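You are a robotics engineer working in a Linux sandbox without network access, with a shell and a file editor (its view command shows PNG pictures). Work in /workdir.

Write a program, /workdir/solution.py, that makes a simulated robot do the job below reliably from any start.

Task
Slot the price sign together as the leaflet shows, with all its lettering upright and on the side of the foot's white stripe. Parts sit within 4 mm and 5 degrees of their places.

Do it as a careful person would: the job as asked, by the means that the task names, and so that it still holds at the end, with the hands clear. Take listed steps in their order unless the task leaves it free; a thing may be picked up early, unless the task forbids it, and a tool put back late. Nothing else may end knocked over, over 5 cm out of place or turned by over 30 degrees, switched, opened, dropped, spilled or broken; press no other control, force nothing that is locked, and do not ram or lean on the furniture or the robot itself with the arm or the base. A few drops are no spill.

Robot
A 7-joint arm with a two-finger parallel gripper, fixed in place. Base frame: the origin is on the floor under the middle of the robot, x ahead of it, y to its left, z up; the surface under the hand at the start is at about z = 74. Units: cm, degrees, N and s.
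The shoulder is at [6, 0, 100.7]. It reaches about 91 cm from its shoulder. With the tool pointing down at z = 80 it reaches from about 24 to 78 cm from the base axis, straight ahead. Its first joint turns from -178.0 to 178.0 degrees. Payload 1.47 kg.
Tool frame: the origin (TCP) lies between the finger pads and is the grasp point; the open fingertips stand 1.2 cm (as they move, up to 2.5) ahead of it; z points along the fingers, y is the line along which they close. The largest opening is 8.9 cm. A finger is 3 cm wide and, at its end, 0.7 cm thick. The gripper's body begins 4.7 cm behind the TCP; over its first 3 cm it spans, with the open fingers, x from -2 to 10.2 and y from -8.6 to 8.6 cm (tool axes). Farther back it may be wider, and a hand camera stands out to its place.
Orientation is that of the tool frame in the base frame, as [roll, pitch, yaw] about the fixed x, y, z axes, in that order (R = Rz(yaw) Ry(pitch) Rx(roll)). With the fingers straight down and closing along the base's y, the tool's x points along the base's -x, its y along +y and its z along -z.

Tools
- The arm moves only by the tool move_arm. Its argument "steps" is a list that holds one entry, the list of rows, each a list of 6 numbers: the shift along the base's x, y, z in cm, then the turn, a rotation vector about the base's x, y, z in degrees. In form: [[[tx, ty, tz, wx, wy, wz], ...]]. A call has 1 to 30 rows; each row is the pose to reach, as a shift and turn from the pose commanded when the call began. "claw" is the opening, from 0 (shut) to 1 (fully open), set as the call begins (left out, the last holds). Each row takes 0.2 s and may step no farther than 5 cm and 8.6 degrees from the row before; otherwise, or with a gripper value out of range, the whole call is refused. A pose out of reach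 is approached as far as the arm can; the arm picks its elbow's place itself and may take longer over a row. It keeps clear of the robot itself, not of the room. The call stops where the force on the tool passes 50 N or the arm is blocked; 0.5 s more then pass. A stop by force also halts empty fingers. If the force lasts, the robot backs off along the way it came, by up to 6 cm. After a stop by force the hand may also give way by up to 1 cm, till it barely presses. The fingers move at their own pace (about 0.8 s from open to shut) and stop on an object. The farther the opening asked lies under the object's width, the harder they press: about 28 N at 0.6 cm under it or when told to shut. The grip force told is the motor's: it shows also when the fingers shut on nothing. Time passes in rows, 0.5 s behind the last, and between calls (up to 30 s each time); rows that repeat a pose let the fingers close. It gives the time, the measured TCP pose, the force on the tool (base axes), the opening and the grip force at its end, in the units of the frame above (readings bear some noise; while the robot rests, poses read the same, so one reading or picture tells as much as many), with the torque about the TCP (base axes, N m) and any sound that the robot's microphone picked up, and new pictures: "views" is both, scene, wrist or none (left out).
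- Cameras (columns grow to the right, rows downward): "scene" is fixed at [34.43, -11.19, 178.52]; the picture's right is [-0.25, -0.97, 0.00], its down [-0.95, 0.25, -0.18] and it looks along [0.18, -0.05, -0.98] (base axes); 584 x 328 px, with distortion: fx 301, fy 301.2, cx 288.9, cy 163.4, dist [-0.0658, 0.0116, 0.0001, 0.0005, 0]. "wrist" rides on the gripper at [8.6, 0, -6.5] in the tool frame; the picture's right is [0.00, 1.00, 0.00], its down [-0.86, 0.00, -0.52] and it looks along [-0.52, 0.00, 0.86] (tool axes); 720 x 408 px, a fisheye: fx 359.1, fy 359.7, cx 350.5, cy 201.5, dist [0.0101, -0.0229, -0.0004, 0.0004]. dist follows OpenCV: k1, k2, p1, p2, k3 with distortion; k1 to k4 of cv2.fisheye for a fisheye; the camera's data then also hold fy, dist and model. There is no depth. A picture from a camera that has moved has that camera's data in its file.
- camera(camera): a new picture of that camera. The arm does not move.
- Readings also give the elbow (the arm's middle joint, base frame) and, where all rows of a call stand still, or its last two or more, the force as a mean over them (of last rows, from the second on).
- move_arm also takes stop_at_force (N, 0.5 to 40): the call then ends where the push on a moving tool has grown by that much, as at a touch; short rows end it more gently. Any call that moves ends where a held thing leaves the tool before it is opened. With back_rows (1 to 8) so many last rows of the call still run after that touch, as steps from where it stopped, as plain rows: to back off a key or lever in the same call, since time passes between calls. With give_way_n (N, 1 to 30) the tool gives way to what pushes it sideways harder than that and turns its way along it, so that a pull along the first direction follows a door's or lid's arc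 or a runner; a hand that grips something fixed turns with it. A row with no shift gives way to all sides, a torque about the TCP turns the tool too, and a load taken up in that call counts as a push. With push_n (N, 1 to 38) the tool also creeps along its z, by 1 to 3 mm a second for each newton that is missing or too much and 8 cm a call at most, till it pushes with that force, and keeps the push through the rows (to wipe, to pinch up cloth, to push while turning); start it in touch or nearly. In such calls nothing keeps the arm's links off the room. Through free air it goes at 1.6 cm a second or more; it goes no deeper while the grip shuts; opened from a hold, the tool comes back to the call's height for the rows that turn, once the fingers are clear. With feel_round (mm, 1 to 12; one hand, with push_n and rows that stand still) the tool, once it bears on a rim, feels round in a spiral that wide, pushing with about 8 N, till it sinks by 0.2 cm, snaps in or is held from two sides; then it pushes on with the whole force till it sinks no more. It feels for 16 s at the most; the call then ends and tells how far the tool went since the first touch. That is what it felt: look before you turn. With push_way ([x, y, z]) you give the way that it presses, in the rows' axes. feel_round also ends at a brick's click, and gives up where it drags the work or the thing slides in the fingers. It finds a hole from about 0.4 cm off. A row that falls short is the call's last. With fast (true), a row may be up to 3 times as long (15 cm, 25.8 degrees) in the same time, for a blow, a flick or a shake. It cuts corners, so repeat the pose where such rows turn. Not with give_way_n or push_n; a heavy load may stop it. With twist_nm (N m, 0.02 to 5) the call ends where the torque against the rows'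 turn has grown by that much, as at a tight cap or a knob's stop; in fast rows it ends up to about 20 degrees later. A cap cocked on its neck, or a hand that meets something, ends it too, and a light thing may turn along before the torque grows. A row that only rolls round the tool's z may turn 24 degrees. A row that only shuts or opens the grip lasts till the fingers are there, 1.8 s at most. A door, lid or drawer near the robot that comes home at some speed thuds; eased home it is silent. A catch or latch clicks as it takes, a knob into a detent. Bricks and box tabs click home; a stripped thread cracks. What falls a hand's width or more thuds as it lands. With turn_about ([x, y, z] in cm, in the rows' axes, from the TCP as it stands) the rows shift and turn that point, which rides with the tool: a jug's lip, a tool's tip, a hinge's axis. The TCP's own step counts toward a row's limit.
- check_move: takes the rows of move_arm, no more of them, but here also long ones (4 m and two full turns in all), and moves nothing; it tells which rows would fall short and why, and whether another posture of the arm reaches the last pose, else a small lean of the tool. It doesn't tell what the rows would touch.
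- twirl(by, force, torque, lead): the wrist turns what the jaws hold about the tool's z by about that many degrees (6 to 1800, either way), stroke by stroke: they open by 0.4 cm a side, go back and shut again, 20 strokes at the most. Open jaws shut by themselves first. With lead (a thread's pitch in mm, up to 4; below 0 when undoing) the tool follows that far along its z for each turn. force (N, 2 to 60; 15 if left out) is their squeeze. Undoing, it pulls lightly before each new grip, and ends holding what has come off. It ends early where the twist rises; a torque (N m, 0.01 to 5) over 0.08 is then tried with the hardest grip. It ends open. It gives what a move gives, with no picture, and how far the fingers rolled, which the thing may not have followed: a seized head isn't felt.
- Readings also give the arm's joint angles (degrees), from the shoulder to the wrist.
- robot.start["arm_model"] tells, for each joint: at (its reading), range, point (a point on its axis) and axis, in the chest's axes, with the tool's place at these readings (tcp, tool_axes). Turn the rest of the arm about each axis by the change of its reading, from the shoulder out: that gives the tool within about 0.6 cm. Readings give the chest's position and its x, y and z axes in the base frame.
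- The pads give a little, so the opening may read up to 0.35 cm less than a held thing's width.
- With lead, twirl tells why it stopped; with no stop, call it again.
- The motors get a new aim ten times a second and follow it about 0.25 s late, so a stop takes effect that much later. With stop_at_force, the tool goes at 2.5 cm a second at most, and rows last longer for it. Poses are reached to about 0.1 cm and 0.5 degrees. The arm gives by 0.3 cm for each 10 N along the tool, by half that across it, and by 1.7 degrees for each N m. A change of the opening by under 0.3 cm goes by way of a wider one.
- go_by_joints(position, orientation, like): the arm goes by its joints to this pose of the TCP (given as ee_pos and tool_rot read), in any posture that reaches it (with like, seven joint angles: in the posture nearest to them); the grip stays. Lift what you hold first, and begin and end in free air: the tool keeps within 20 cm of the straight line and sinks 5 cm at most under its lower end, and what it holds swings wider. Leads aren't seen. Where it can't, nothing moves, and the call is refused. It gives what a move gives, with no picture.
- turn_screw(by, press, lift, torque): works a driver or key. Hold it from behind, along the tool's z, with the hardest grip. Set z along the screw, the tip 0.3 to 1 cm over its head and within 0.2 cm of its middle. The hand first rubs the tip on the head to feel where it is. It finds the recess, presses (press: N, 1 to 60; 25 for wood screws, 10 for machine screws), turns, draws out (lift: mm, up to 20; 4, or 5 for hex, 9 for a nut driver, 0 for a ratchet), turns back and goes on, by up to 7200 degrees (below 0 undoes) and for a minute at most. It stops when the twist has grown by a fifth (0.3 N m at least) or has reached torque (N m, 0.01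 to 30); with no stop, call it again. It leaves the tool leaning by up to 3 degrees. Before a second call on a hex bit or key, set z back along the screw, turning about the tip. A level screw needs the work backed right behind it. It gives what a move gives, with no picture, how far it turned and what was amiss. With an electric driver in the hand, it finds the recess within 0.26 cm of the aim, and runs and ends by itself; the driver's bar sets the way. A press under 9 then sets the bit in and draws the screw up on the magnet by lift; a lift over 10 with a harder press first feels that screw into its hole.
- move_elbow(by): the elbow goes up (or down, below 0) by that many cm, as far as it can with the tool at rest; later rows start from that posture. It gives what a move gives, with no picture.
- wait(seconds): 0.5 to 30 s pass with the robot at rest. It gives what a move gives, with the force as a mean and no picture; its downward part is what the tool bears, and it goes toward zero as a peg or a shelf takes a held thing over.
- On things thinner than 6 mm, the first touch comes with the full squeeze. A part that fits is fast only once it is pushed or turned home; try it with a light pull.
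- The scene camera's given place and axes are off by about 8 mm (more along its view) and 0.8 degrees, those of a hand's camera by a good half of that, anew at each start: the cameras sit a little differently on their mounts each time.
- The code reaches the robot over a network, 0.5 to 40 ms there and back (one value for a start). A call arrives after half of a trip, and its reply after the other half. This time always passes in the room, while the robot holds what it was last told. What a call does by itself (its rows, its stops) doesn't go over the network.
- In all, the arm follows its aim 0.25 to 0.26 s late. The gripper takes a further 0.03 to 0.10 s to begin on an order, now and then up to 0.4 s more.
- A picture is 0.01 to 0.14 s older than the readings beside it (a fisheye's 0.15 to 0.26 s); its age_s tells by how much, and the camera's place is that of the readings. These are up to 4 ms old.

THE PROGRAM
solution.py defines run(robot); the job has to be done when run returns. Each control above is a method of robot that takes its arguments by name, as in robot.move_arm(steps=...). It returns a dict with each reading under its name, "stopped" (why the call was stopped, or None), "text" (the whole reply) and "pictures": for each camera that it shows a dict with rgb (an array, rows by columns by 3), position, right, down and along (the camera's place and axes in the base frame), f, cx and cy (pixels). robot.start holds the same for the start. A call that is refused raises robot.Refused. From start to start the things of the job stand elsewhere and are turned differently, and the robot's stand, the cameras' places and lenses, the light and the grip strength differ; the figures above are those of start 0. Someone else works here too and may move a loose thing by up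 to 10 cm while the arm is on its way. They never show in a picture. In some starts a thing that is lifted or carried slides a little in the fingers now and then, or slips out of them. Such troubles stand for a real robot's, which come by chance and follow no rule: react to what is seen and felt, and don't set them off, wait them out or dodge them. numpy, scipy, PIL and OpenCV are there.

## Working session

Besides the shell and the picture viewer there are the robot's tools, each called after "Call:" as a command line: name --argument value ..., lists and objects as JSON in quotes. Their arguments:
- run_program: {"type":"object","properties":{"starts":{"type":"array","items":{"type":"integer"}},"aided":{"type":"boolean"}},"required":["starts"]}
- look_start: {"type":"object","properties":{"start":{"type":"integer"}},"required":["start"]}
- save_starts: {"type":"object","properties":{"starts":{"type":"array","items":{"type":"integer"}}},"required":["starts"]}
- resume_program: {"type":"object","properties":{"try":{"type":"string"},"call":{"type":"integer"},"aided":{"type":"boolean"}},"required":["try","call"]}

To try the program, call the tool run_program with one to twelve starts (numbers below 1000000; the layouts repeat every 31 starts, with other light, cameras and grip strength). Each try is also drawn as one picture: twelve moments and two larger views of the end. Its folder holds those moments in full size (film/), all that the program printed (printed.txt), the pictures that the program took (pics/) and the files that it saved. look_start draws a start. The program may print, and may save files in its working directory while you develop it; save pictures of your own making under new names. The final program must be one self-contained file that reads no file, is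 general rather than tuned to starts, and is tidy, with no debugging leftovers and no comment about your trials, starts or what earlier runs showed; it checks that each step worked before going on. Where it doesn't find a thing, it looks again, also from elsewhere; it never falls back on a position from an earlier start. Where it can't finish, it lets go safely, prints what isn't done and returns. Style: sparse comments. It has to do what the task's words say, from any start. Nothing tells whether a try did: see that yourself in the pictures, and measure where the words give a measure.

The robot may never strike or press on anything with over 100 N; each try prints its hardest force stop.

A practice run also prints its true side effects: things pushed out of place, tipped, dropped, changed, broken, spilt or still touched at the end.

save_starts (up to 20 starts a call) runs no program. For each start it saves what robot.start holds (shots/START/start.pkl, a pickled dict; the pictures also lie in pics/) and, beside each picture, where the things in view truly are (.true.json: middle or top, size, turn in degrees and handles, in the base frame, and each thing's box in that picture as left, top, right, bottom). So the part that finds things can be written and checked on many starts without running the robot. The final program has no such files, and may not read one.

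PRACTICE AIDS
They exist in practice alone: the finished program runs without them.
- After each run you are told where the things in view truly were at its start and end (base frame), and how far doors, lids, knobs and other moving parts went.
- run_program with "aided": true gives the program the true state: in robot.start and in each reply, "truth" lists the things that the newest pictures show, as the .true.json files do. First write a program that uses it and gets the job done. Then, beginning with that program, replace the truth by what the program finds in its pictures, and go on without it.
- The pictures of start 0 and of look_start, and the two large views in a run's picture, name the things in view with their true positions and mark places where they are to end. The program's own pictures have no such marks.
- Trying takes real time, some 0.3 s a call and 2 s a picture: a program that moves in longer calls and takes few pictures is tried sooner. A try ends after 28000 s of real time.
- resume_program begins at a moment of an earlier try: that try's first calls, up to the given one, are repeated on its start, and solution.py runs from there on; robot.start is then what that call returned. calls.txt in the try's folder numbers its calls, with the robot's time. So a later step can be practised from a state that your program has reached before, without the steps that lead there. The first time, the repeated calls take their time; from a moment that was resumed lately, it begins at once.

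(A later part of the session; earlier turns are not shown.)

```bash
cd /workdir && cat build.sh && wc -l src/*.py dev/rec.py && cat src/a_geom.py src/b_view.py
```

```text
cd /workdir; cat src/[a-y]*.py dev/rec.py > solution.py; python3 -m py_compile solution.py; rm -rf __pycache__
  136 src/a_geom.py
  224 src/b_view.py
  134 src/c_search.py
  238 src/d_arm.py
  207 src/e_scene.py
  263 src/f_plan.py
  520 src/g_job.py
   90 dev/rec.py
 1812 total
"""Slot the price sign together: uprights, then blue, red and yellow slats, then the header.

Parts are found with the wrist camera by fitting their edges. Poses are 4x4 matrices in cm.
A part's x runs along the sign, its z is up and its lettering (or stripe) faces its -y.
"""
import contextlib
import functools
import itertools
from collections import namedtuple

import cv2
import numpy as np
from numpy.linalg import inv, norm
from scipy.spatial.transform import Rotation


class Trouble(Exception):
    """A step did not work out."""


def shift(x=0.0, y=0.0, z=0.0):
    pose = np.eye(4)
    pose[:3, 3] = x, y, z
    return pose


def spin(vector):
    pose = np.eye(4)
    pose[:3, :3] = Rotation.from_rotvec(vector, degrees=True).as_matrix()
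    return pose


def turn(axis, degrees):
    return spin(np.eye(3)["xyz".index(axis)] * degrees)


def apply(pose, points):
    return points @ pose[:3, :3].T + pose[:3, 3]


def placed(pose, position):
    pose = pose.copy()
    pose[:3, 3] = position
    return pose


def turn_between(a, b):
    return Rotation.from_matrix(b[:3, :3] @ a[:3, :3].T).as_rotvec(degrees=True)


def apart(a, b):
    return norm(a[:3, 3] - b[:3, 3]), norm(turn_between(a, b))


def between(a, b, share):
    return placed(spin(turn_between(a, b) * share) @ a, a[:3, 3] + (b - a)[:3, 3] * share)


def heading_of(vector):
    return np.degrees(np.arctan2(vector[1], vector[0]))


def grid(*axes):
    return np.stack(np.meshgrid(*axes, indexing="ij"), -1).reshape(-1, len(axes))


def first(count, things):
    return list(itertools.islice(things, count))


def box_corners(half):
    return grid(*[(-h, h) for h in half])


ALONE, DOWN, ABOUT = np.eye(4), turn("y", 180), turn("z", 180)
LOOKALIKES = (ALONE, ABOUT, DOWN, ABOUT @ DOWN)


class Shape:
    """A box, perhaps with a chamfered tenon at each end, and sample points along its edges."""

    def __init__(self, colour, half, step, tenon=None):
        self.colour, self.half = colour, np.array(half)
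        self.boxes = [self.half]
        self.edges = self.box_edges(self.half, step)
        if tenon:
            stem, tip = np.array(tenon) - [0, 0, 0.3], np.array(tenon) - [0.17, 0.17, 0]
            self.boxes += [stem, tip]
            body, stem, tip = self.edges, self.box_edges(stem, step), self.box_edges(tip, step / 1.5)
            self.edges = np.vstack([body[(body[:, 1, 1] == 0) | (abs(body[:, 0, 1]) > 0.65)],
                                    stem[(stem[:, 1, 2] == 1) & (abs(stem[:, 0, 2]) > half[2] + 0.1)],
                                    tip[tip[:, 1, 2] == 0]])
        self.corners = np.vstack([box_corners(box) for box in self.boxes])
        self.lengthwise = ALONE if tenon else turn("y", 90)
        self.at_rest = turn("x", 90) if tenon else ALONE

    @staticmethod
    def box_edges(half, step):
        """Rows of point, direction and the normals of the two faces that meet there."""
        samples = []
        for axis, a, b in itertools.product(range(3), (-1, 1), (-1, 1)):
            along, one, two = np.roll(np.eye(3), -axis, 0)
            for s in np.linspace(0.15 - half[axis], half[axis] - 0.15, max(4, int(2 * half[axis] / step))):
                samples.append([along * s + (one * a + two * b) * half, along, one * a, two * b])
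        return np.array(samples)


FOOT = Shape("wood", (14.5, 4.5, 1.4), 0.5)
UPRIGHT = Shape("wood", (1.2, 1.1, 7.0), 0.25, tenon=(0.6, 0.8, 8.9))
HEADER = Shape("wood", (14.0, 1.5, 2.25), 0.4)
SLAT_HALVES = {"name": (7.05, 0.4, 2.3), "price": (3.05, 0.4, 2.3)}
RESTS = {"name": Shape("wood", (6.45, 7.2, 0.8), 0.3), "price": Shape("wood", (2.45, 7.2, 0.8), 0.3)}
SLOT_PITCH, SLOT_FLOOR = 5.5, 0.6
MORTISES = (-11.5, 4.0, 11.5)
BAYS = {"name": -3.75, "price": 7.75}
ROWS = ("blue", "red", "yellow")
TENON = 1.9
TABLE, CLUTTER = 74.0, 21.5
EYE = shift(8.6, 0.0, -6.5) @ turn("y", -31)


def finger_reach(opening):
    return 1.2 + 1.3 * np.sqrt(max(0.0, 1 - (opening / 8.9) ** 2))


def finger_drop(opening, lean):
    """How far below the TCP the fingers end when the hand leans by this angle."""
    return finger_reach(opening) * np.cos(np.radians(lean)) + 1.5 * abs(np.sin(np.radians(lean)))


def finger_boxes(tool, opening):
    tip, boxes = finger_reach(opening), []
    for side in (-1, 1):
        boxes.append((tool @ shift(0, side * (opening / 2 + 0.6), tip / 2 - 1.4), (1.65, 0.6, tip / 2 + 1.6)))
        boxes.append((tool @ shift(0, side * (opening / 2 + 1.7), -3.9), (1.9, 1.6, 3.1)))
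    return boxes + [(tool @ shift(0, 0, -7.2), (2.4, 8.0, 2.8))]


class Camera:
    """What is learnt about the wrist camera and the table: mount error, colour cast, height."""

    def __init__(self):
        self.offset, self.mount = None, np.eye(4)
        self.table = TABLE
        self.cast = None
        self.back = np.full(len(AREA_Y), 78.0)


class View:
    def __init__(self, camera, picture, tool, opening):
        self.camera, self.tool, self.opening = camera, tool, opening
        self.rgb = picture["rgb"].astype(np.float32)
        if camera.offset is None:
            camera.offset = apply(inv(tool), picture["position"])
        self.nominal = shift(*apply(tool, camera.offset))
        axes = np.array([picture["right"], picture["down"], picture["along"]]).T
        self.nominal[:3, :3] = Rotation.from_matrix(axes).as_matrix()
        self.focal = np.array([picture["f"], picture["fy"]])
        self.middle = np.array([picture["cx"], picture["cy"]])
        self.distortion = np.r_[picture["dist"][3::-1], 1.0]
        self.maps = {}

    @property
    def pose(self):
        return self.nominal @ self.camera.mount

    def project(self, points):
        local = apply(inv(self.pose), points)
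        radius = np.hypot(local[..., 0], local[..., 1]) + 1e-9
        angle = np.arctan2(radius, local[..., 2])
        bent = angle * np.polyval(self.distortion, np.minimum(angle, 1.3) ** 2)
        return local[..., :2] * (bent / radius)[..., None] * self.focal + self.middle

    def slope(self, points, normals):
        """Pixels that an edge moves along its normal for each cm that its point moves."""
        moved = self.project(points[:, None] + np.eye(3) * 0.01) - self.project(points)[:, None]
        return (moved * normals[:, None]).sum(2) / 0.01

    def sees(self, points, boxes=()):
        pixels = self.project(points)
        size = np.array(self.rgb.shape[1::-1])
        seen = ((pixels > 3) & (pixels < size - 4)).all(1)
        seen &= norm((pixels - self.middle) / self.focal, axis=1) < 0.97
        for pose, half in finger_boxes(self.tool, self.opening) + list(boxes):
            back = inv(pose)
            start = apply(back, points)
            ray = apply(back, self.pose[:3, 3]) - start + 1e-9
            one, two = (-np.array(half) - start) / ray, (np.array(half) - start) / ray
            enter = np.maximum(np.minimum(one, two).max(1), 0)
            leave = np.minimum(np.maximum(one, two).min(1), 1)
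            seen &= (leave - enter) * norm(ray, axis=1) < 0.05
        return seen

    def tones(self):
        """Log red/green, log blue/green and log green."""
        if "tones" not in self.maps:
            red, green, blue = cv2.split(np.log(cv2.GaussianBlur(self.rgb, (0, 0), 0.8) + 5))
            self.maps["tones"] = cv2.merge([red - green, blue - green, green])
        return self.maps["tones"]

    def likeness(self, colour):
        if colour not in self.maps:
            red, blue, _ = cv2.split(self.tones() - self.camera.cast)
            margin = {
                "wood": np.minimum.reduce([(red - 0.6 * blue - 0.15) * 5, (red - 0.13) * 6, (0.85 - red) * 3,
                                           (blue + 0.6) * 3]),
                "red": (red + 0.7 * np.minimum(blue, 0) - 0.62) * 2.5,
                "yellow": (-blue - np.maximum(red, 0.22) - 0.02) * 4,
                "blue": (blue - 0.6 * np.maximum(red, 0) - 0.21) * 3,
                "table": np.minimum(0.13 - red, 0.2 - abs(blue)) * 8,
            }[colour]
            self.maps[colour] = np.clip(0.5 + margin, 0, 1).astype(np.float32)
        return self.maps[colour]

    def sample(self, image, pixels):
        flat = pixels.reshape(-1, 2).astype(np.float32)
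        padded = np.resize(flat, (len(flat) // 256 + 1, 256, 2))
        values = cv2.remap(image, padded, None, cv2.INTER_LINEAR, borderMode=cv2.BORDER_REPLICATE)
        return values.reshape(-1, *image.shape[2:])[:len(flat)].reshape(pixels.shape[:-1] + image.shape[2:])

    def colour_at(self, colour, points):
        return self.sample(self.likeness(colour), self.project(points))

    def find_edges(self, shape, pose, radius, boxes, outline):
        """Where the shape's edge samples lie in the picture: by its colour's outline, or by any contrast."""
        edges = shape.edges @ pose[:3, :3].T
        points = edges[:, 0] + pose[:3, 3]
        sight = self.pose[:3, 3] - points
        facing = (edges[:, 2:] * sight[:, None]).sum(2) / norm(sight, axis=1)[:, None]
        keep = (facing.max(1) > 0.06) & ((facing.min(1) < 0) | (not outline))
        keep[keep] = self.sees(points[keep], list(boxes) + [(pose, box - 0.03) for box in shape.boxes])
        edges, points = edges[keep], points[keep]
        pixels = self.project(points)
        along = self.project(points + edges[:, 1] * 0.05) - pixels
        along /= norm(along, axis=1)[:, None] + 1e-9
        normals = along[:, ::-1] * [1, -1]
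        outward = self.project(points + (edges[:, 2] + edges[:, 3]) * 0.05) - pixels
        normals *= np.where((normals * outward).sum(1) < 0, -1, 1)[:, None]

        steps = np.arange(-radius - 1.5, radius + 1.51, 0.5)
        line = pixels[:, None] + normals[:, None] * steps[:, None]
        image = self.likeness(shape.colour) if outline else self.rgb
        profile = sum(self.sample(image, line + along[:, None] * k) for k in (-1.5, 0, 1.5)) / 3
        if outline:
            strength = (profile[:, :-4] - profile[:, 4:]) / 0.15
        else:
            strength = norm(profile[:, :-4] - profile[:, 4:], axis=2) / (4 + 0.04 * profile.mean((1, 2)))[:, None]
        steps, rows = steps[2:-2], np.arange(len(points))
        peak = (strength[:, 1:-1] >= strength[:, :-2]) & (strength[:, 1:-1] > strength[:, 2:])
        merit = peak * np.sqrt(np.maximum(strength[:, 1:-1], 0)) * np.exp(-0.5 * (steps[1:-1] / radius) ** 2)
        best = merit.argmax(1) + 1
        left, top, right = (strength[rows, best + k] for k in (-1, 0, 1))
        offset = steps[best] + np.clip(0.25 * (left - right) / (left - 2 * top + right - 1e-6), -0.5, 0.5)
        weight = np.clip(top / 3, 0, 1) * (top > 1) * peak[rows, best - 1]
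        on_table = points[:, 2] < self.camera.table + 0.3
        return dict(view=self, points=shape.edges[keep, 0], pixels=pixels + normals * offset[:, None],
                    normals=normals, weight=weight, trust=np.where(on_table, 0.25, 1.0))


def misses(found, pose):
    view, points = found["view"], apply(pose, found["points"])
    miss = ((found["pixels"] - view.project(points)) * found["normals"]).sum(1)
    return miss, view.slope(points, found["normals"]), points


def motion_rows(slope, points, frame):
    """Change of each miss for a shift (cm) and turn (degrees) about and along the frame's axes."""
    arm = np.cross(points - frame[:3, 3], slope)
    return np.hstack([slope @ frame[:3, :3], np.radians(arm @ frame[:3, :3])])


def nudge(change):
    return shift(*change[:3]) @ spin(change[3:])


class Fit:
    """The pose at which rigidly joined shapes best match the edges in some views.

    pieces are (shape, pose in the whole); freedom is the spread allowed for each shift and turn
    in the axes of `axes`; reach is how far (cm) an edge may lie from where it is expected.
    """

    def __init__(self, pieces, pose, views, freedom, reach, boxes=(), axes=None):
        self.pieces, self.views = pieces, views
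        frame = placed(np.eye(4) if axes is None else axes, pose[:3, 3])
        freedom = np.array(freedom, float)
        prior = np.diag(1 / np.maximum(freedom, 1e-5) ** 2)
        change, self.pose = np.zeros(6), pose
        for stage in (reach, reach * 0.6, reach * 0.3, 0, 0):
            self.found = []
            for view, (shape, place) in itertools.product(views, pieces):
                others = [(self.pose @ p, box - 0.03) for s, p in pieces if p is not place for box in s.boxes]
                scale = view.focal[0] / norm((self.pose @ place)[:3, 3] - view.pose[:3, 3])
                radius = np.clip(round(stage * scale), 3, 40) if stage else max(2, round(0.18 * scale))
                found = view.find_edges(shape, self.pose @ place, radius, others + list(boxes), stage > 0)
                found.update(points=apply(place, found["points"]), spread=radius / 3, leeway=max(1, 0.13 * scale))
                self.found.append(found)
            for _ in range(3):
                matrix, vector = prior.copy(), -prior @ change
                for found in self.found:
                    miss, slope, points = misses(found, self.pose)
                    rows = motion_rows(slope, points, placed(frame, self.pose[:3, 3]))
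                    weight = found["weight"] * found["trust"] / (1 + (miss / found["spread"]) ** 2)
                    matrix += rows.T @ (rows * weight[:, None])
                    vector += rows.T @ (miss * weight)
                change += np.linalg.solve(matrix, vector)
                self.pose = frame @ nudge(change) @ inv(frame) @ pose
        self.change, self.strayed = change, norm(change[:3]) > 3 * reach + 0.3
        self.judge(boxes)

    def judge(self, boxes):
        """match: the least share, over the part's axes, of expected edges that were met. tint: colour agreement."""
        met, expected, tints = np.zeros(3), np.zeros(3), []
        for found in self.found:
            miss, slope, _ = misses(found, self.pose)
            share = (slope @ self.pose[:3, :3]) ** 2
            share *= (found["trust"] / (share.sum(1) + 1e-9))[:, None]
            expected += share.sum(0)
            met += share[(abs(miss) < found["leeway"]) & (found["weight"] > 0)].sum(0)
        self.seen = expected.sum()
        self.match = min([met.sum() / (self.seen + 1e-9)] + list((met + 1) / (expected + 1)))
        for view, (shape, place) in itertools.product(self.views, self.pieces[:1]):
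            pose = self.pose @ place
            inside = apply(pose, shape.half * grid(*[np.linspace(-0.85, 0.85, 7 if h > 2 else 2) * min(1, h / 2)
                                                     for h in shape.half]))
            tints.extend(view.colour_at(shape.colour, inside[view.sees(inside, boxes)]))
        self.tint = float(np.mean(tints)) if tints else 0.0

    @property
    def good(self):
        least_tint = 0.25 if self.pieces[0][0].colour == "wood" and self.match > 0.75 else 0.55
        return self.seen > 25 and self.match > 0.5 and self.tint > least_tint and not self.strayed

    @property
    def merit(self):
        return self.match * min(self.tint, 0.8) * min(self.seen, 300) ** 0.5


def calibrate(camera, sightings):
    """Adjust the camera's mount, the table's height and the poses of parts lying on it, all together."""
    count = 7 + 3 * len(sightings)
    prior = np.diag(1 / np.r_[0.6, 0.6, 1.0, 0.6, 0.6, 0.6, 1.0, np.full(count - 7, 50.0)] ** 2)
    for _ in range(4):
        so_far = np.r_[camera.mount[:3, 3], turn_between(np.eye(4), camera.mount), camera.table - TABLE]
        matrix, vector = prior.copy(), -prior @ np.r_[so_far, np.zeros(count - 7)]
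        for i, (part, edges) in enumerate(sightings):
            for found in edges:
                miss, slope, points = misses(found, part.pose)
                rows = np.zeros((len(miss), count))
                rows[:, :6] = -motion_rows(slope, points, found["view"].pose)
                own = motion_rows(slope, points, shift(*part.pose[:3, 3]))
                rows[:, 6], rows[:, 7 + 3 * i:10 + 3 * i] = own[:, 2], own[:, [0, 1, 5]]
                weight = found["weight"] * found["trust"] / (1 + (miss / max(0.5, np.median(abs(miss)))) ** 2)
                matrix += rows.T @ (rows * weight[:, None])
                vector += rows.T @ (miss * weight)
        change = np.linalg.solve(matrix, vector)
        camera.mount = camera.mount @ nudge(change[:6])
        camera.table += change[6]
        for (part, _), (x, y, yaw) in zip(sightings, change[7:].reshape(-1, 3)):
            part.pose = placed(turn("z", yaw) @ part.pose, part.pose[:3, 3] + [x, y, change[6]])
```

```bash
cd /workdir && cat src/c_search.py src/d_arm.py src/e_scene.py
```

```text
CELL = 0.4
AREA_X, AREA_Y = np.arange(22, 90, CELL), np.arange(-76, 40, CELL)
ON_TABLE, ANY_WAY = (3, 3, 0, 0, 0, 6), (2, 2, 2, 8, 8, 8)
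Face = namedtuple("Face", "contrast sharpness patch")


def footprint_map(views, colour, heights, boxes=()):
    """For each table cell, how well an upright column there shows the colour in all views."""
    cells = grid(AREA_X, AREA_Y)
    total, weight = np.full(len(cells), 3e-6), np.full(len(cells), 1e-5)
    for view in views:
        columns = [np.c_[cells, np.full(len(cells), z)] for z in heights]
        trust = view.sees(columns[-1], boxes) / ((columns[-1] - view.pose[:3, 3]) ** 2).sum(1)
        total += trust * np.min([view.colour_at(colour, column) for column in columns], 0)
        weight += trust
    return (total / weight).reshape(len(AREA_X), -1).astype(np.float32)


def blank_out(chart, boxes, margin, value):
    for pose, half in boxes:
        corners = apply(pose, box_corners(np.array(half) + margin))
        cells = np.round((corners[:, 1::-1] - [AREA_Y[0], AREA_X[0]]) / CELL).astype(np.int32)
        cv2.fillConvexPoly(chart, cv2.convexHull(cells), value)


def rectangles(chart, half, count):
    """The best places (x, y, yaw) for a rectangle on the chart, with nothing like it just around."""
    size = int((norm(half) + 2) / CELL)
    offsets = grid(*[np.arange(-size, size + 1) * CELL] * 2)
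    best, yaws = np.full(chart.shape, -1.0), np.zeros(chart.shape)
    for yaw in np.arange(0, 180, 3 if max(half) > 10 else 5):
        outside = (abs(offsets @ turn("z", yaw)[:2, :2]) - half).max(1).reshape(2 * size + 1, -1)
        inner, ring = np.clip(0.5 - outside / CELL, 0, 1), (outside > 0.6) & (outside < 1.6)
        score = cv2.filter2D(chart, -1, (inner / inner.sum() - ring / ring.sum()).astype(np.float32))
        yaws[score > best] = yaw
        best = np.maximum(best, score)
    for _ in range(count):
        i, j = np.unravel_index(best.argmax(), best.shape)
        if best[i, j] < 0.2:
            return
        yield AREA_X[i], AREA_Y[j], yaws[i, j]
        cv2.circle(best, (int(j), int(i)), int(max(2.5, max(half) / 2) / CELL), -1.0, -1)


def search(views, shape, floor, taken):
    """Fits of the shape resting as it usually does at height floor, away from the boxes already taken."""
    extent = abs(shape.at_rest[:3, :3]) @ shape.half
    top = floor + 2 * extent[2]
    chart = footprint_map(views, shape.colour, (max(floor + 0.2, top - 2.9), top - 0.2))
    blank_out(chart, [(pose, half) for pose, half in taken if pose[2, 3] + half[2] > floor + 1.2], 0.3, 0.1)
    for x, y, yaw in rectangles(chart, extent[:2], 4):
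        for along in (0, TENON, -TENON) if shape is UPRIGHT else (0,):
            pose = shift(x, y, floor + extent[2]) @ turn("z", yaw) @ shape.at_rest @ shift(z=along)
            fit = Fit([(shape, ALONE)], pose, views, ON_TABLE, 1.2, taken)
            yield fit
            if fit.match > 0.65:
                break


class Traces:
    """What some views show of a colour over the free table that the known parts don't account for."""

    def __init__(self, views, colour, parts, free):
        self.views, self.images, self.table = views, [], views[0].camera.table
        borders = cv2.findContours(np.uint8(free), cv2.RETR_LIST, cv2.CHAIN_APPROX_NONE)[0]
        borders = [np.c_[AREA_X[cells[:, 0, 1]], AREA_Y[cells[:, 0, 0]], np.full(len(cells), self.table)]
                   for cells in borders if len(cells) > 60]
        for view in views:
            image = view.likeness(colour) - 0.5
            mask = cv2.fillPoly(np.zeros(image.shape, np.uint8), [np.int32(view.project(b)) for b in borders], 1)
            image = np.minimum(image, mask)
            known = [(apply(part.pose, part.shape.edges[:, 0]), part.shape.colour == colour) for part in parts]
            known += [(apply(pose, box_corners(half)), False) for pose, half in finger_boxes(view.tool, view.opening)[:4]]
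            for points, alike in known:
                mask = np.zeros(image.shape, np.uint8)
                cv2.fillConvexPoly(mask, cv2.convexHull(view.project(points).astype(np.int32)), 1)
                mask = cv2.dilate(mask, np.ones((5, 5), np.uint8)) > 0
                image[mask] = 0 if alike else np.maximum(image[mask], 0)
            image[[0, -1]] = image[:, [0, -1]] = 0
            self.images.append(image)

    def at(self, points):
        votes = np.array([view.sample(image, view.project(points)) for view, image in zip(self.views, self.images)])
        return np.where(points[..., 2] < self.table, -1, votes.mean(0) + np.minimum(votes.min(0), 0))

    def places(self, part):
        """Where to look for the part: where it was, unless it has clearly gone, and where most of its colour shows."""
        if part.last_pose is not None and self.at(apply(part.last_pose, part.shape.edges[:, 0] * 0.9)).mean() > -0.05:
            yield part.last_pose[:3, 3]
        heights = self.table + np.array([0.5, 1.5, 3, 5, 9, 14, 19])
        support = self.at(grid(AREA_X, AREA_Y, heights)).reshape(len(AREA_X), len(AREA_Y), -1)
        chart = cv2.GaussianBlur(np.float32(support.max(2) > 0.17), (0, 0), 2 / CELL)
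        for _ in range(3):
            i, j = np.unravel_index(chart.argmax(), chart.shape)
            if chart[i, j] < 0.08:
                return
            yield np.array([AREA_X[i], AREA_Y[j], heights[support[i, j].argmax()]])
            cv2.circle(chart, (int(j), int(i)), int(10 / CELL), 0.0, -1)

    def guess(self, shape, point, random):
        """A pose near the point that puts the shape's rim on the colour in all views."""
        rim = shape.edges[random.choice(len(shape.edges), 70), 0]
        rim -= 0.15 * np.sign(rim)
        places = point + random.uniform(-1, 1, (40000, 3)) * [9, 9, 5]
        places = places[np.argsort(-self.at(places))[:1500]]
        turns = Rotation.from_quat(random.normal(size=(len(places), 4)))
        for spread in np.geomspace(1, 0.04, 14):
            scores = self.at(places[:, None] + rim @ turns.as_matrix().transpose(0, 2, 1)).mean(1)
            best = np.tile(np.argsort(-scores)[:50], 20)
            noise = random.normal(size=(len(best), 6)) * spread * (np.arange(len(best)) >= 50)[:, None]
            places = places[best] + 2 * noise[:, :3]
            turns = Rotation.from_rotvec(noise[:, 3:] * 2.5 / shape.half.max()) * turns[best]
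        return shift(*places[0]) @ spin(turns[0].as_rotvec(degrees=True))


def see_face(view, shape, pose, boxes):
    """The middle of the face on the part's -y as this view shows it; None if it doesn't show it well."""
    width = min(7.0, shape.half[0] - 1.1)
    across, heights = np.linspace(-width, width, int(20 * width) + 1), np.linspace(-1.1, 1.1, 23)
    points = apply(pose, grid(across, [-shape.half[1] - 0.01], heights))
    middle = points.mean(0)
    along, up = view.project(middle + pose[:3, [0, 2]].T) - view.project(middle)
    sharpness = abs(along[0] * up[1] - along[1] * up[0]) / max(norm(along), norm(up))
    if sharpness < 4.5 or view.sees(points, list(boxes) + [(pose, shape.half)]).mean() < 0.98:
        return None
    tone = view.sample(view.tones(), view.project(points))[:, 2].reshape(len(across), -1)
    patch = tone - np.median(tone, 0)
    return Face(np.percentile(abs(patch[:, 2:]), 96), sharpness, patch)


def resemblance(patch, other):
    return cv2.matchTemplate(np.ascontiguousarray(patch), other[5:-5, 3:-3], cv2.TM_CCOEFF_NORMED).max()


@functools.lru_cache(maxsize=256)
def hand_points(opening):
    """Points on the hand in the tool frame, each standing for a ball: (points, radii)."""
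    side, tip = opening / 2, finger_reach(opening)
    groups = [
        (grid((-1.15, 0, 1.15), (-side - 0.35, side + 0.35), np.linspace(0, tip - 0.35, 3)), 0.35),
        (grid((-0.7, 0.7), (-side - 1.0, side + 1.0), (-1.2, -2.4)), 0.9),
        (grid((-1, 1), (-side - 2.6, side + 2.6), (-4.2, -6.0)), 1.4),
        (grid((-1.7, 0, 1.7), (-3.2, 0, 3.2), (-8.6, -11, -13.5)), 2.1),
        (grid((5, 7, 9), (-1, 1), (-7.6, -9.8)), 2.0),
        (grid([0], [0], np.arange(-17, -28, -2.5)), 5.0),
    ]
    return np.vstack([p for p, _ in groups]), np.concatenate([np.full(len(p), r) for p, r in groups])


def gap_to(points, radii, boxes):
    gap = 99.0
    for pose, half in boxes:
        beyond = abs(apply(inv(pose), points)) - half
        gap = min(gap, (norm(np.maximum(beyond, 0), axis=1) + np.minimum(beyond.max(1), 0) - radii).min())
    return gap


class Arm:
    def __init__(self, robot, camera):
        self.robot, self.camera = robot, camera
        model = robot.start["arm_model"]
        self.zero, self.range = np.array(model["at"]), np.array(model["range"])
        self.pivots, self.axes = np.array(model["point"]), np.array(model["axis"])
        self.axes /= norm(self.axes, axis=1)[:, None]
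        self.chest, self.home = shift(*robot.start["chest position"]), shift(*model["tcp"])
        self.chest[:3, :3], self.home[:3, :3] = np.array(robot.start["chest axes"]).T, np.array(model["tool_axes"]).T
        self.shoulder = apply(self.chest, self.pivots[1])
        self.span = norm(self.pivots[3] - self.pivots[1]) + norm(self.pivots[5] - self.pivots[3])
        self.wrist = apply(inv(self.home), self.pivots[5])
        self.load = np.zeros((0, 3))
        self.ceiling = TABLE + CLUTTER
        self.read(robot.start)
        self.aim = self.tool

    def read(self, reply):
        self.tool = shift(*reply["ee_pos"])
        self.tool[:3, :3] = Rotation.from_euler("xyz", reply["tool_rot"], degrees=True).as_matrix()
        self.joints, self.opening = np.array(reply["joint angles"]), reply["gripper_width"]
        self.force = np.array(reply.get("mean force", reply["force"]))
        self.stopped = reply["stopped"]
        if self.stopped:
            self.aim = self.tool
        return reply

    def forward(self, joints):
        rotation, origin, pivots, axes = self.chest[:3, :3], self.chest[:3, 3], [], []
        turns = Rotation.from_rotvec(self.axes * (joints - self.zero)[:, None], degrees=True).as_matrix()
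        for step, pivot, axis in zip(turns, self.pivots, self.axes):
            pivots.append(rotation @ pivot + origin)
            axes.append(rotation @ axis)
            origin, rotation = origin + rotation @ (pivot - step @ pivot), rotation @ step
        pose = shift(*origin)
        pose[:3, :3] = rotation
        return pose @ self.home, np.array(pivots), np.array(axes)

    def solve(self, tool, joints):
        for _ in range(40):
            pose, pivots, axes = self.forward(joints)
            error = np.r_[tool[:3, 3] - pose[:3, 3], np.radians(turn_between(pose, tool)) * 30]
            if norm(error) < 0.03:
                return joints
            jacobian = np.vstack([np.cross(axes, pose[:3, 3] - pivots).T, axes.T * 30])
            step = np.degrees(jacobian.T @ np.linalg.solve(jacobian @ jacobian.T + np.eye(6), error))
            joints = np.clip(joints + step * min(1, 25 / abs(step).max()), self.range[:, 0] + 8, self.range[:, 1] - 8)
        return None

    def follow(self, joints, poses):
        """The joint angles after going through these poses; None if the arm can't."""
        for pose in poses:
            joints = None if joints is None else self.solve(pose, joints)
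        return joints

    def slack(self, tool):
        """How much farther (cm) the arm could stretch at this pose."""
        local = apply(inv(tool), self.shoulder)
        return self.span - np.hypot(norm(local[:2]) - norm(self.wrist[:2]), local[2] - self.wrist[2])

    def strain(self, joints):
        middle, half = self.range.mean(1), np.ptp(self.range, axis=1) / 2
        return (2 * (((joints - middle) / half) ** 6).sum() + (joints[2] / 130) ** 2 + (joints[4] / 250) ** 2
                + 0.4 * np.exp(-(joints[5] / 18) ** 2) + 0.8 * (joints[5] < 0) + max(0, -15 - joints[1]) / 8
                + max(0, joints[3] - 155) / 6 + max(0, 24 - joints[3]))

    def link_points(self, joints):
        pivots = self.forward(joints)[1]
        return np.linspace(pivots[3], pivots[5], 7), np.full(7, 6.5)

    def posture(self, tool, boxes=()):
        """The easiest joint angles in which the arm can come down to this pose, and their cost."""
        if self.slack(tool) < 0.2:
            return None, np.inf
        bearing, options = heading_of(tool[:3, 3] - self.shoulder), []
        for swivel, roll in itertools.product((-45, 0, 45), (-110, 0, 110)):
            joints = self.solve(tool, np.array([bearing - swivel, 15, swivel, 100, 0, 65, roll]))
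            if joints is not None:
                points, radii = self.link_points(joints)
                gap = min(gap_to(points, radii, boxes), (points[:, 2] - radii).min() - self.camera.table)
                options.append((joints, self.strain(joints) + abs(joints - self.joints).max() / 900 + max(0, 3 - gap)))
        ladder = self.ladder(tool)
        for joints, cost in sorted(options, key=lambda option: option[1]):
            if self.follow(joints, ladder) is not None:
                return joints, cost
        return None, np.inf

    def outline(self, tool):
        points, radii = hand_points(self.opening)
        return apply(tool, np.vstack([points, self.load])), np.r_[radii, np.zeros(len(self.load))]

    def headroom(self, tool):
        points, radii = self.outline(tool)
        return (points[:, 2] - radii).min() - self.ceiling

    def depth_at_back(self, points, radii):
        """How far these balls reach into the back of the table, where the leaflet and the glasses stand."""
        limit = np.interp(points[:, 1], AREA_Y, self.camera.back) + 0.3 * (points[:, 2] - self.camera.table)
        return (points[:, 0] + radii - limit).max()

    def within_reach(self, tool, slack):
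        inward = np.r_[(self.shoulder - tool[:3, 3])[:2], 0]
        for _ in range(120):
            if self.slack(tool) >= slack:
                break
            tool = shift(*inward / norm(inward) * 0.25) @ tool
        return tool

    def ladder(self, tool):
        """Poses from this one up to the travelling height, drawn in only as far as the reach needs."""
        rise, slack = max(0.0, 0.5 - self.headroom(tool)), min(self.slack(tool), 3.0)
        heights = np.linspace(0, rise, int(rise / 4) + 2)[1:]
        return [self.within_reach(shift(z=h) @ tool, min(3.0, slack + 0.15 * h)) for h in heights]

    def send(self, rows, opening=None, look=False, **options):
        if opening is not None:
            options["claw"] = float(np.clip(opening / 8.88, 0, 1))
        if look:
            options["views"] = "wrist"
        reply = self.read(self.robot.move_arm(steps=[[[float(v) for v in row] for row in rows]], **options))
        return View(self.camera, reply["pictures"]["wrist"], self.tool, self.opening) if look else None

    def move(self, *path, guard=None, rest=0, opening=None, look=False, pace=4.5):
        """Go straight through these poses. With a guard (N) a touch ends the move, else it is trouble."""
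        poses, start = [], self.aim
< truncated lines 285-296 >
...stopped:
                way = (path[-1] - start)[:3, 3]
                self.aim = between(start, path[-1], (self.tool - start)[:3, 3] @ way / (way @ way))
                break
            if self.stopped:
                raise Trouble("the arm was stopped: " + self.stopped)
        return view

    def feel(self, pose, guard, pace=4.5):
        """Go to this pose; True if something is in the way. A stop counts once it recurs in the same place."""
        for attempt in range(5):
            before = self.tool
            self.move(pose, guard=guard, pace=pace)
            if not self.stopped or (attempt and apart(before, self.tool)[0] < 0.15):
                break
        return bool(self.stopped)

    def slide(self, offset, **options):
        return self.move(shift(*offset) @ self.aim, **options)

    def ease(self, target):
        """Go to this pose, slowly at the end: the faster the arm goes, the more it wavers."""
        way = (self.aim - target)[:3, 3]
        way = way / max(1.0, norm(way))
        self.move(*[shift(*way * left) @ target for left in (0.8, 0.4, 0.2, 0.1, 0.05, 0.02, 0)])
        distance, angle = apart(self.tool, target)
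        if distance > 0.7 or angle > 3:
            raise Trouble("the arm falls short of a pose")

    def grip(self, opening, look=False):
        return self.send([np.zeros(6)] * 2, opening, look)

    def rise(self, opening=None):
        if self.headroom(self.aim) < 0:
            self.move(*self.ladder(self.aim), opening=opening)

    def swing(self, goal, splits=4):
        """Change the posture at travelling height, by way of raised postures where the way would sag."""
        tools = [self.forward(joints)[0] for joints in np.linspace(self.joints, goal, 13)]
        line = np.linspace(tools[0][:3, 3], tools[-1][:3, 3], 13)
        heights = [tool[2, 3] for tool in tools]
        clear = (min(map(self.headroom, tools[1:])) > -1.3 and min(heights) > min(heights[0], heights[-1]) - 3
                 and norm([tool[:3, 3] for tool in tools] - line, axis=1).max() < 14
                 and max(self.depth_at_back(*self.outline(tool)) for tool in tools[1:-1]) < 2)
        if clear or not splits:
            angles = Rotation.from_matrix(tools[-1][:3, :3]).as_euler("xyz", degrees=True)
            try:
                self.aim, before = tools[-1], self.aim
                self.read(self.robot.go_by_joints(position=tools[-1][:3, 3].tolist(), orientation=angles.tolist(),
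                                                  like=goal.tolist()))
                if self.stopped:
                    raise Trouble("the arm was stopped: " + self.stopped)
                return
            except self.robot.Refused:
                self.aim = before
                if not splits:
                    return self.move(tools[-1])
        via = tools[6]
        via = shift(z=max(0.0, line[6, 2] - via[2, 3], 1.5 - self.headroom(via))) @ via
        via = self.within_reach(shift(x=-max(0.0, self.depth_at_back(*self.outline(via)))) @ via, 4)
        middle = self.solve(via, (self.joints + goal) / 2)
        if middle is None:
            raise Trouble("the arm found no way")
        self.swing(middle, splits - 1)
        self.swing(goal, splits - 1)

    def travel(self, tool, joints=None, opening=None, look=False):
        """Up, over and down to this pose."""
        self.rise(opening)
        ladder = self.ladder(tool)
        top = self.follow(joints, [tool] + ladder)
        if top is None:
            top = self.follow(self.posture(tool)[0], ladder)
        if top is None:
            raise Trouble("a pose is out of reach")
        self.swing(top)
        return self.move(*ladder[-2::-1], tool, opening=opening, look=look)


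LETTERED = ("name", "price", "header")


class Part:
    """A loose part has a pose; one that sits in the sign also has a place, its pose on the foot."""

    def __init__(self, name, shape, kind, pose=None):
        self.name, self.shape, self.kind = name, shape, kind
        self.pose, self.last_pose, self.place = pose, None, None
        self.lettering, self.facing_known, self.checked = None, False, False

    @property
    def loose(self):
        return self.place is None and self.kind not in ("foot", "rest")

    @property
    def boxes(self):
        return [] if self.pose is None else [(self.pose, half) for half in self.shape.boxes[:2]]


class Scene:
    def __init__(self, camera):
        self.camera = camera
        self.foot, self.header = Part("foot", FOOT, "foot"), Part("header", HEADER, "header")
        self.uprights = [Part("upright", UPRIGHT, "upright") for _ in MORTISES]
        self.slats = [Part(f"{colour} {kind} slat", Shape(colour, half, 0.2), kind)
                      for colour in ROWS for kind, half in SLAT_HALVES.items()]
        self.rests = {kind: Part(f"{kind} slat rest", shape, "rest") for kind, shape in RESTS.items()}
        self.parts = [self.foot, *self.slats, *self.rests.values(), self.header, *self.uprights]
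        self.free = None

    @property
    def seated(self):
        return [part for part in self.parts if part.place is not None]

    @property
    def known(self):
        return [part for part in self.parts if part.pose is not None]

    def boxes(self, *without):
        return [box for part in self.parts if part not in without for box in part.boxes]

    def put(self, part, pose):
        part.pose, part.last_pose = pose, part.last_pose if pose is None else pose
        if part is self.foot:
            for other in self.seated:
                other.pose = None if pose is None else pose @ other.place

    def fit(self, part, views, reach, pose=None, screens=()):
        """Fit a loose part near the given or the known pose; the foot with what sits on it, unless that is askew."""
        pose, own = part.pose if pose is None else pose, [(part.shape, ALONE)]
        riders = self.seated if part is self.foot else []
        boxes = self.boxes(part, *riders) + list(screens)
        fit = Fit(own + [(rider.shape, rider.place) for rider in riders], pose, views, ON_TABLE, reach, boxes)
        if riders and fit.match < 0.7:
            boxes += [(pose @ rider.place, rider.shape.half + [0.3, 0.3, 0]) for rider in riders]
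            alone = Fit(own, pose, views, ON_TABLE, reach, boxes)
            if alone.good and alone.match > 0.7 and alone.seen > 60:
                return alone
        return fit

    def confirm(self, part, views, screens=()):
        for reach in (0.4, 1.2):
            fit = self.fit(part, views, reach, screens=screens)
            if fit.good:
                self.put(part, fit.pose)
                return True
        return False

    def glimpses(self, part, pose, views, reach):
        """The edges of a part in each view that shows it, however badly the views agree."""
        freedom = (2, 2, 2 if reach > 0.5 else 0.05, 0, 0, 3)
        fits = [Fit([(part.shape, ALONE)], pose, [view], freedom, reach, self.boxes(part)) for view in views]
        return [fit.found[0] for fit in fits if fit.good]

    def calibrate(self, views, reaches):
        for reach in reaches:
            sightings = [(part, self.glimpses(part, part.pose, views, reach)) for part in self.known
                         if part.kind != "rest"]
            calibrate(self.camera, [(part, edges) for part, edges in sightings if edges])

    def get_bearings(self, views):
        """Learn the camera's colour cast from the table and its mount from the foot."""
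        points = grid(np.arange(36.0, 78), np.arange(-55.0, 12), [TABLE])
        tones = np.vstack([view.sample(view.tones(), view.project(points[view.sees(points)])) for view in views])
        self.camera.cast = np.median(tones[tones[:, 0] < np.percentile(tones[:, 0], 60)], 0)

        def support(pose):
            return sum(edges["weight"].sum() for edges in self.glimpses(self.foot, pose, views, 1.5))

        self.foot.pose = max((fit.pose for fit in self.candidates(self.foot, views)), key=support, default=None)
        self.calibrate(views, (1.5, 1.0, 0.6))
        self.foot.pose = None

    def chart_table(self, views):
        """Mark the table that is free of other things, and where these begin at its back."""
        chart = footprint_map(views, "table", [self.camera.table], [(pose, half + 0.5) for pose, half in self.boxes()])
        taken = cv2.medianBlur(np.uint8(chart < 0.25), 3)
        blank_out(chart, self.boxes(), 2.5, 1.0)
        self.free = cv2.erode(np.uint8(chart > 0.5) & 1 - taken, np.ones((5, 5), np.uint8)) > 0
        solid = cv2.morphologyEx(taken, cv2.MORPH_OPEN, np.ones((5, 5), np.uint8)) & (AREA_X > 72)[:, None]
        front = np.where(solid, AREA_X[:, None], 86.5).min(0).clip(73, 86.5)
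        self.camera.back = cv2.erode(front[None], np.ones((1, 11), np.uint8))[0] - 0.5

    def update(self, views, parts, screens=()):
        """Confirm these parts, and search for those that may be taken to rest in the usual way. Returns the lost."""
        lost = [part for part in parts if part.pose is None or not self.confirm(part, views, screens)]
        for part in lost:
            self.put(part, None)
        for part in lost + lost:
            if part.pose is None and (part.last_pose is None or part.kind in ("foot", "rest")):
                self.find(part, views)
        return [part for part in lost if part.pose is None]

    def candidates(self, part, views):
        table, others = self.camera.table, self.boxes(part)
        if part.kind == "rest":
            for slat, slot in itertools.product(self.slats, (-1, 0, 1)):
                if part is self.rests[slat.kind] and slat.pose is not None and slat.place is None:
                    pose = slat.pose @ shift(y=slot * SLOT_PITCH)
                    yield self.fit(part, views, 0.3, placed(pose, [*pose[:2, 3], table + part.shape.half[2]]))
        elif part.kind == "foot" and self.seated:
            for found, way in itertools.product(search(views, FOOT, table, others), (ALONE, ABOUT)):
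                yield self.fit(part, views, 1.2, found.pose @ way)
        else:
            yield from search(views, part.shape, table + (SLOT_FLOOR if part.kind in BAYS else 0), others)
            for slat, slot in itertools.product(self.slats, (-2, -1, 1, 2)):
                if slat.kind == part.kind and slat.pose is not None and slat.place is None:
                    yield self.fit(part, views, 0.3, slat.pose @ shift(y=slot * SLOT_PITCH))

    def find(self, part, views):
        fit = max(self.candidates(part, views), key=lambda fit: fit.merit, default=None)
        if fit is None or not fit.good:
            return
        pose = fit.pose
        if part is self.foot and not self.seated:
            pose = min((pose, pose @ ABOUT), key=lambda way: self.hole_tone(way, views))
        self.put(part, pose)
        part.facing_known = part.kind not in LETTERED

    def hole_tone(self, foot, views):
        """Brightness where the middle mortise would be, against the wood beside it."""
        points = apply(foot, grid([MORTISES[1]], (0, -2, 2), [FOOT.half[2]]))
        tones = [view.sample(view.tones(), view.project(points))[:, 2] for view in views if view.sees(points).all()]
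        return np.mean([tone[0] - tone[1:].mean() for tone in tones] or [0])

    def find_any_way(self, part, views, point):
        """Search near the point for a part that may lie or lean in any way."""
        shape, boxes, random = part.shape, self.boxes(part), np.random.default_rng(0)
        traces, fits = Traces(views, shape.colour, self.known, self.free), []
        for _ in range(3):
            guess = traces.guess(shape, point, random) @ shape.lengthwise
            for roll in (0, 45, 90, 135) if shape.colour == "wood" else (0,):
                pose = guess @ turn("z", roll) @ inv(shape.lengthwise)
                for reach in (1.0, 0.5):
                    fit = Fit([(shape, ALONE)], pose, views, ANY_WAY, reach, boxes)
                    pose = fit.pose
                fits += [fit] * bool(fit.good)
            if any(fit.match > 0.8 for fit in fits):
                break
        if fits:
            fit = max(fits, key=lambda fit: fit.match)
            axis = fit.pose[:3, abs(fit.pose[2, :3]).argmax()]
            flat = spin(np.degrees(np.cross(axis, [0, 0, np.sign(axis[2])]))) @ fit.pose
            flat = placed(flat, [*fit.pose[:2, 3], self.camera.table + (abs(flat[2, :3]) * shape.boxes).sum(1).max()])
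            lying = self.fit(part, views, 0.4, flat)
            note('any way', part.name, fit.pose[:3, 3], fit.pose[2, :3], f'{fit.match:.2f} lying {lying.match:.2f}', len(fits))
            near = apart(flat, fit.pose)[0] < 0.35 and apart(flat, fit.pose)[1] < 8
            self.put(part, lying.pose if near and lying.match > fit.match - 0.07 else fit.pose)
            part.facing_known = part.kind not in LETTERED

    def read_facings(self, views):
        """Tell front from back by the lettering, and up from down by how that looked when it was first read."""
        for part in self.known:
            if part.facing_known:
                continue
            faces = [[see_face(view, part.shape, part.pose @ way, self.boxes(part)) for view in views] for way in (ALONE, ABOUT)]
            front, back = [max((face.contrast for face in side if face), default=0) for side in faces]
            if max(front, back) < 0.33 or abs(front - back) < 0.15:
                continue
            pose = part.pose @ (ALONE if front > back else ABOUT)
            patch = max(filter(None, faces[int(front < back)]), key=lambda face: face.sharpness).patch
            if part.lettering is None:
                part.lettering = patch
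            else:
                note('read', part.name, resemblance(patch, part.lettering), resemblance(patch[::-1, ::-1], part.lettering))
                if resemblance(patch[::-1, ::-1], part.lettering) > resemblance(patch, part.lettering) + 0.06 * pose[2, 2]:
                    pose = pose @ DOWN
            self.put(part, pose)
            part.facing_known = True

    def misfit(self, part, views):
        """How many tolerances the part is from its place in the sign, and its pose; inf if it isn't seen near there."""
        base = shift(z=-part.shape.half[2])
        rise = 0.03 if part.checked else 2
        freedom = (0.2, 0.03, rise, 0.5, 3, 0.3) if part.kind in BAYS else (0.03, 0.03, rise, 3, 3, 1)
        for reach in (0.3, 1.0):
            fit = Fit([(part.shape, inv(base))], part.pose @ base, views, freedom, reach, self.boxes(part), self.foot.pose)
            note('inspect', part.name, fit.change, f'{fit.seen:.0f} {fit.match:.2f} {fit.tint:.2f}')
            if fit.good:
                pose = fit.pose @ inv(base)
                distance, angle = apart(pose, part.pose)
                lean = np.degrees(norm(pose[:2, 2])) if part.kind == "upright" else 0
                return max(distance / 0.4, angle / 5, lean / 2), pose
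        return np.inf, None
```

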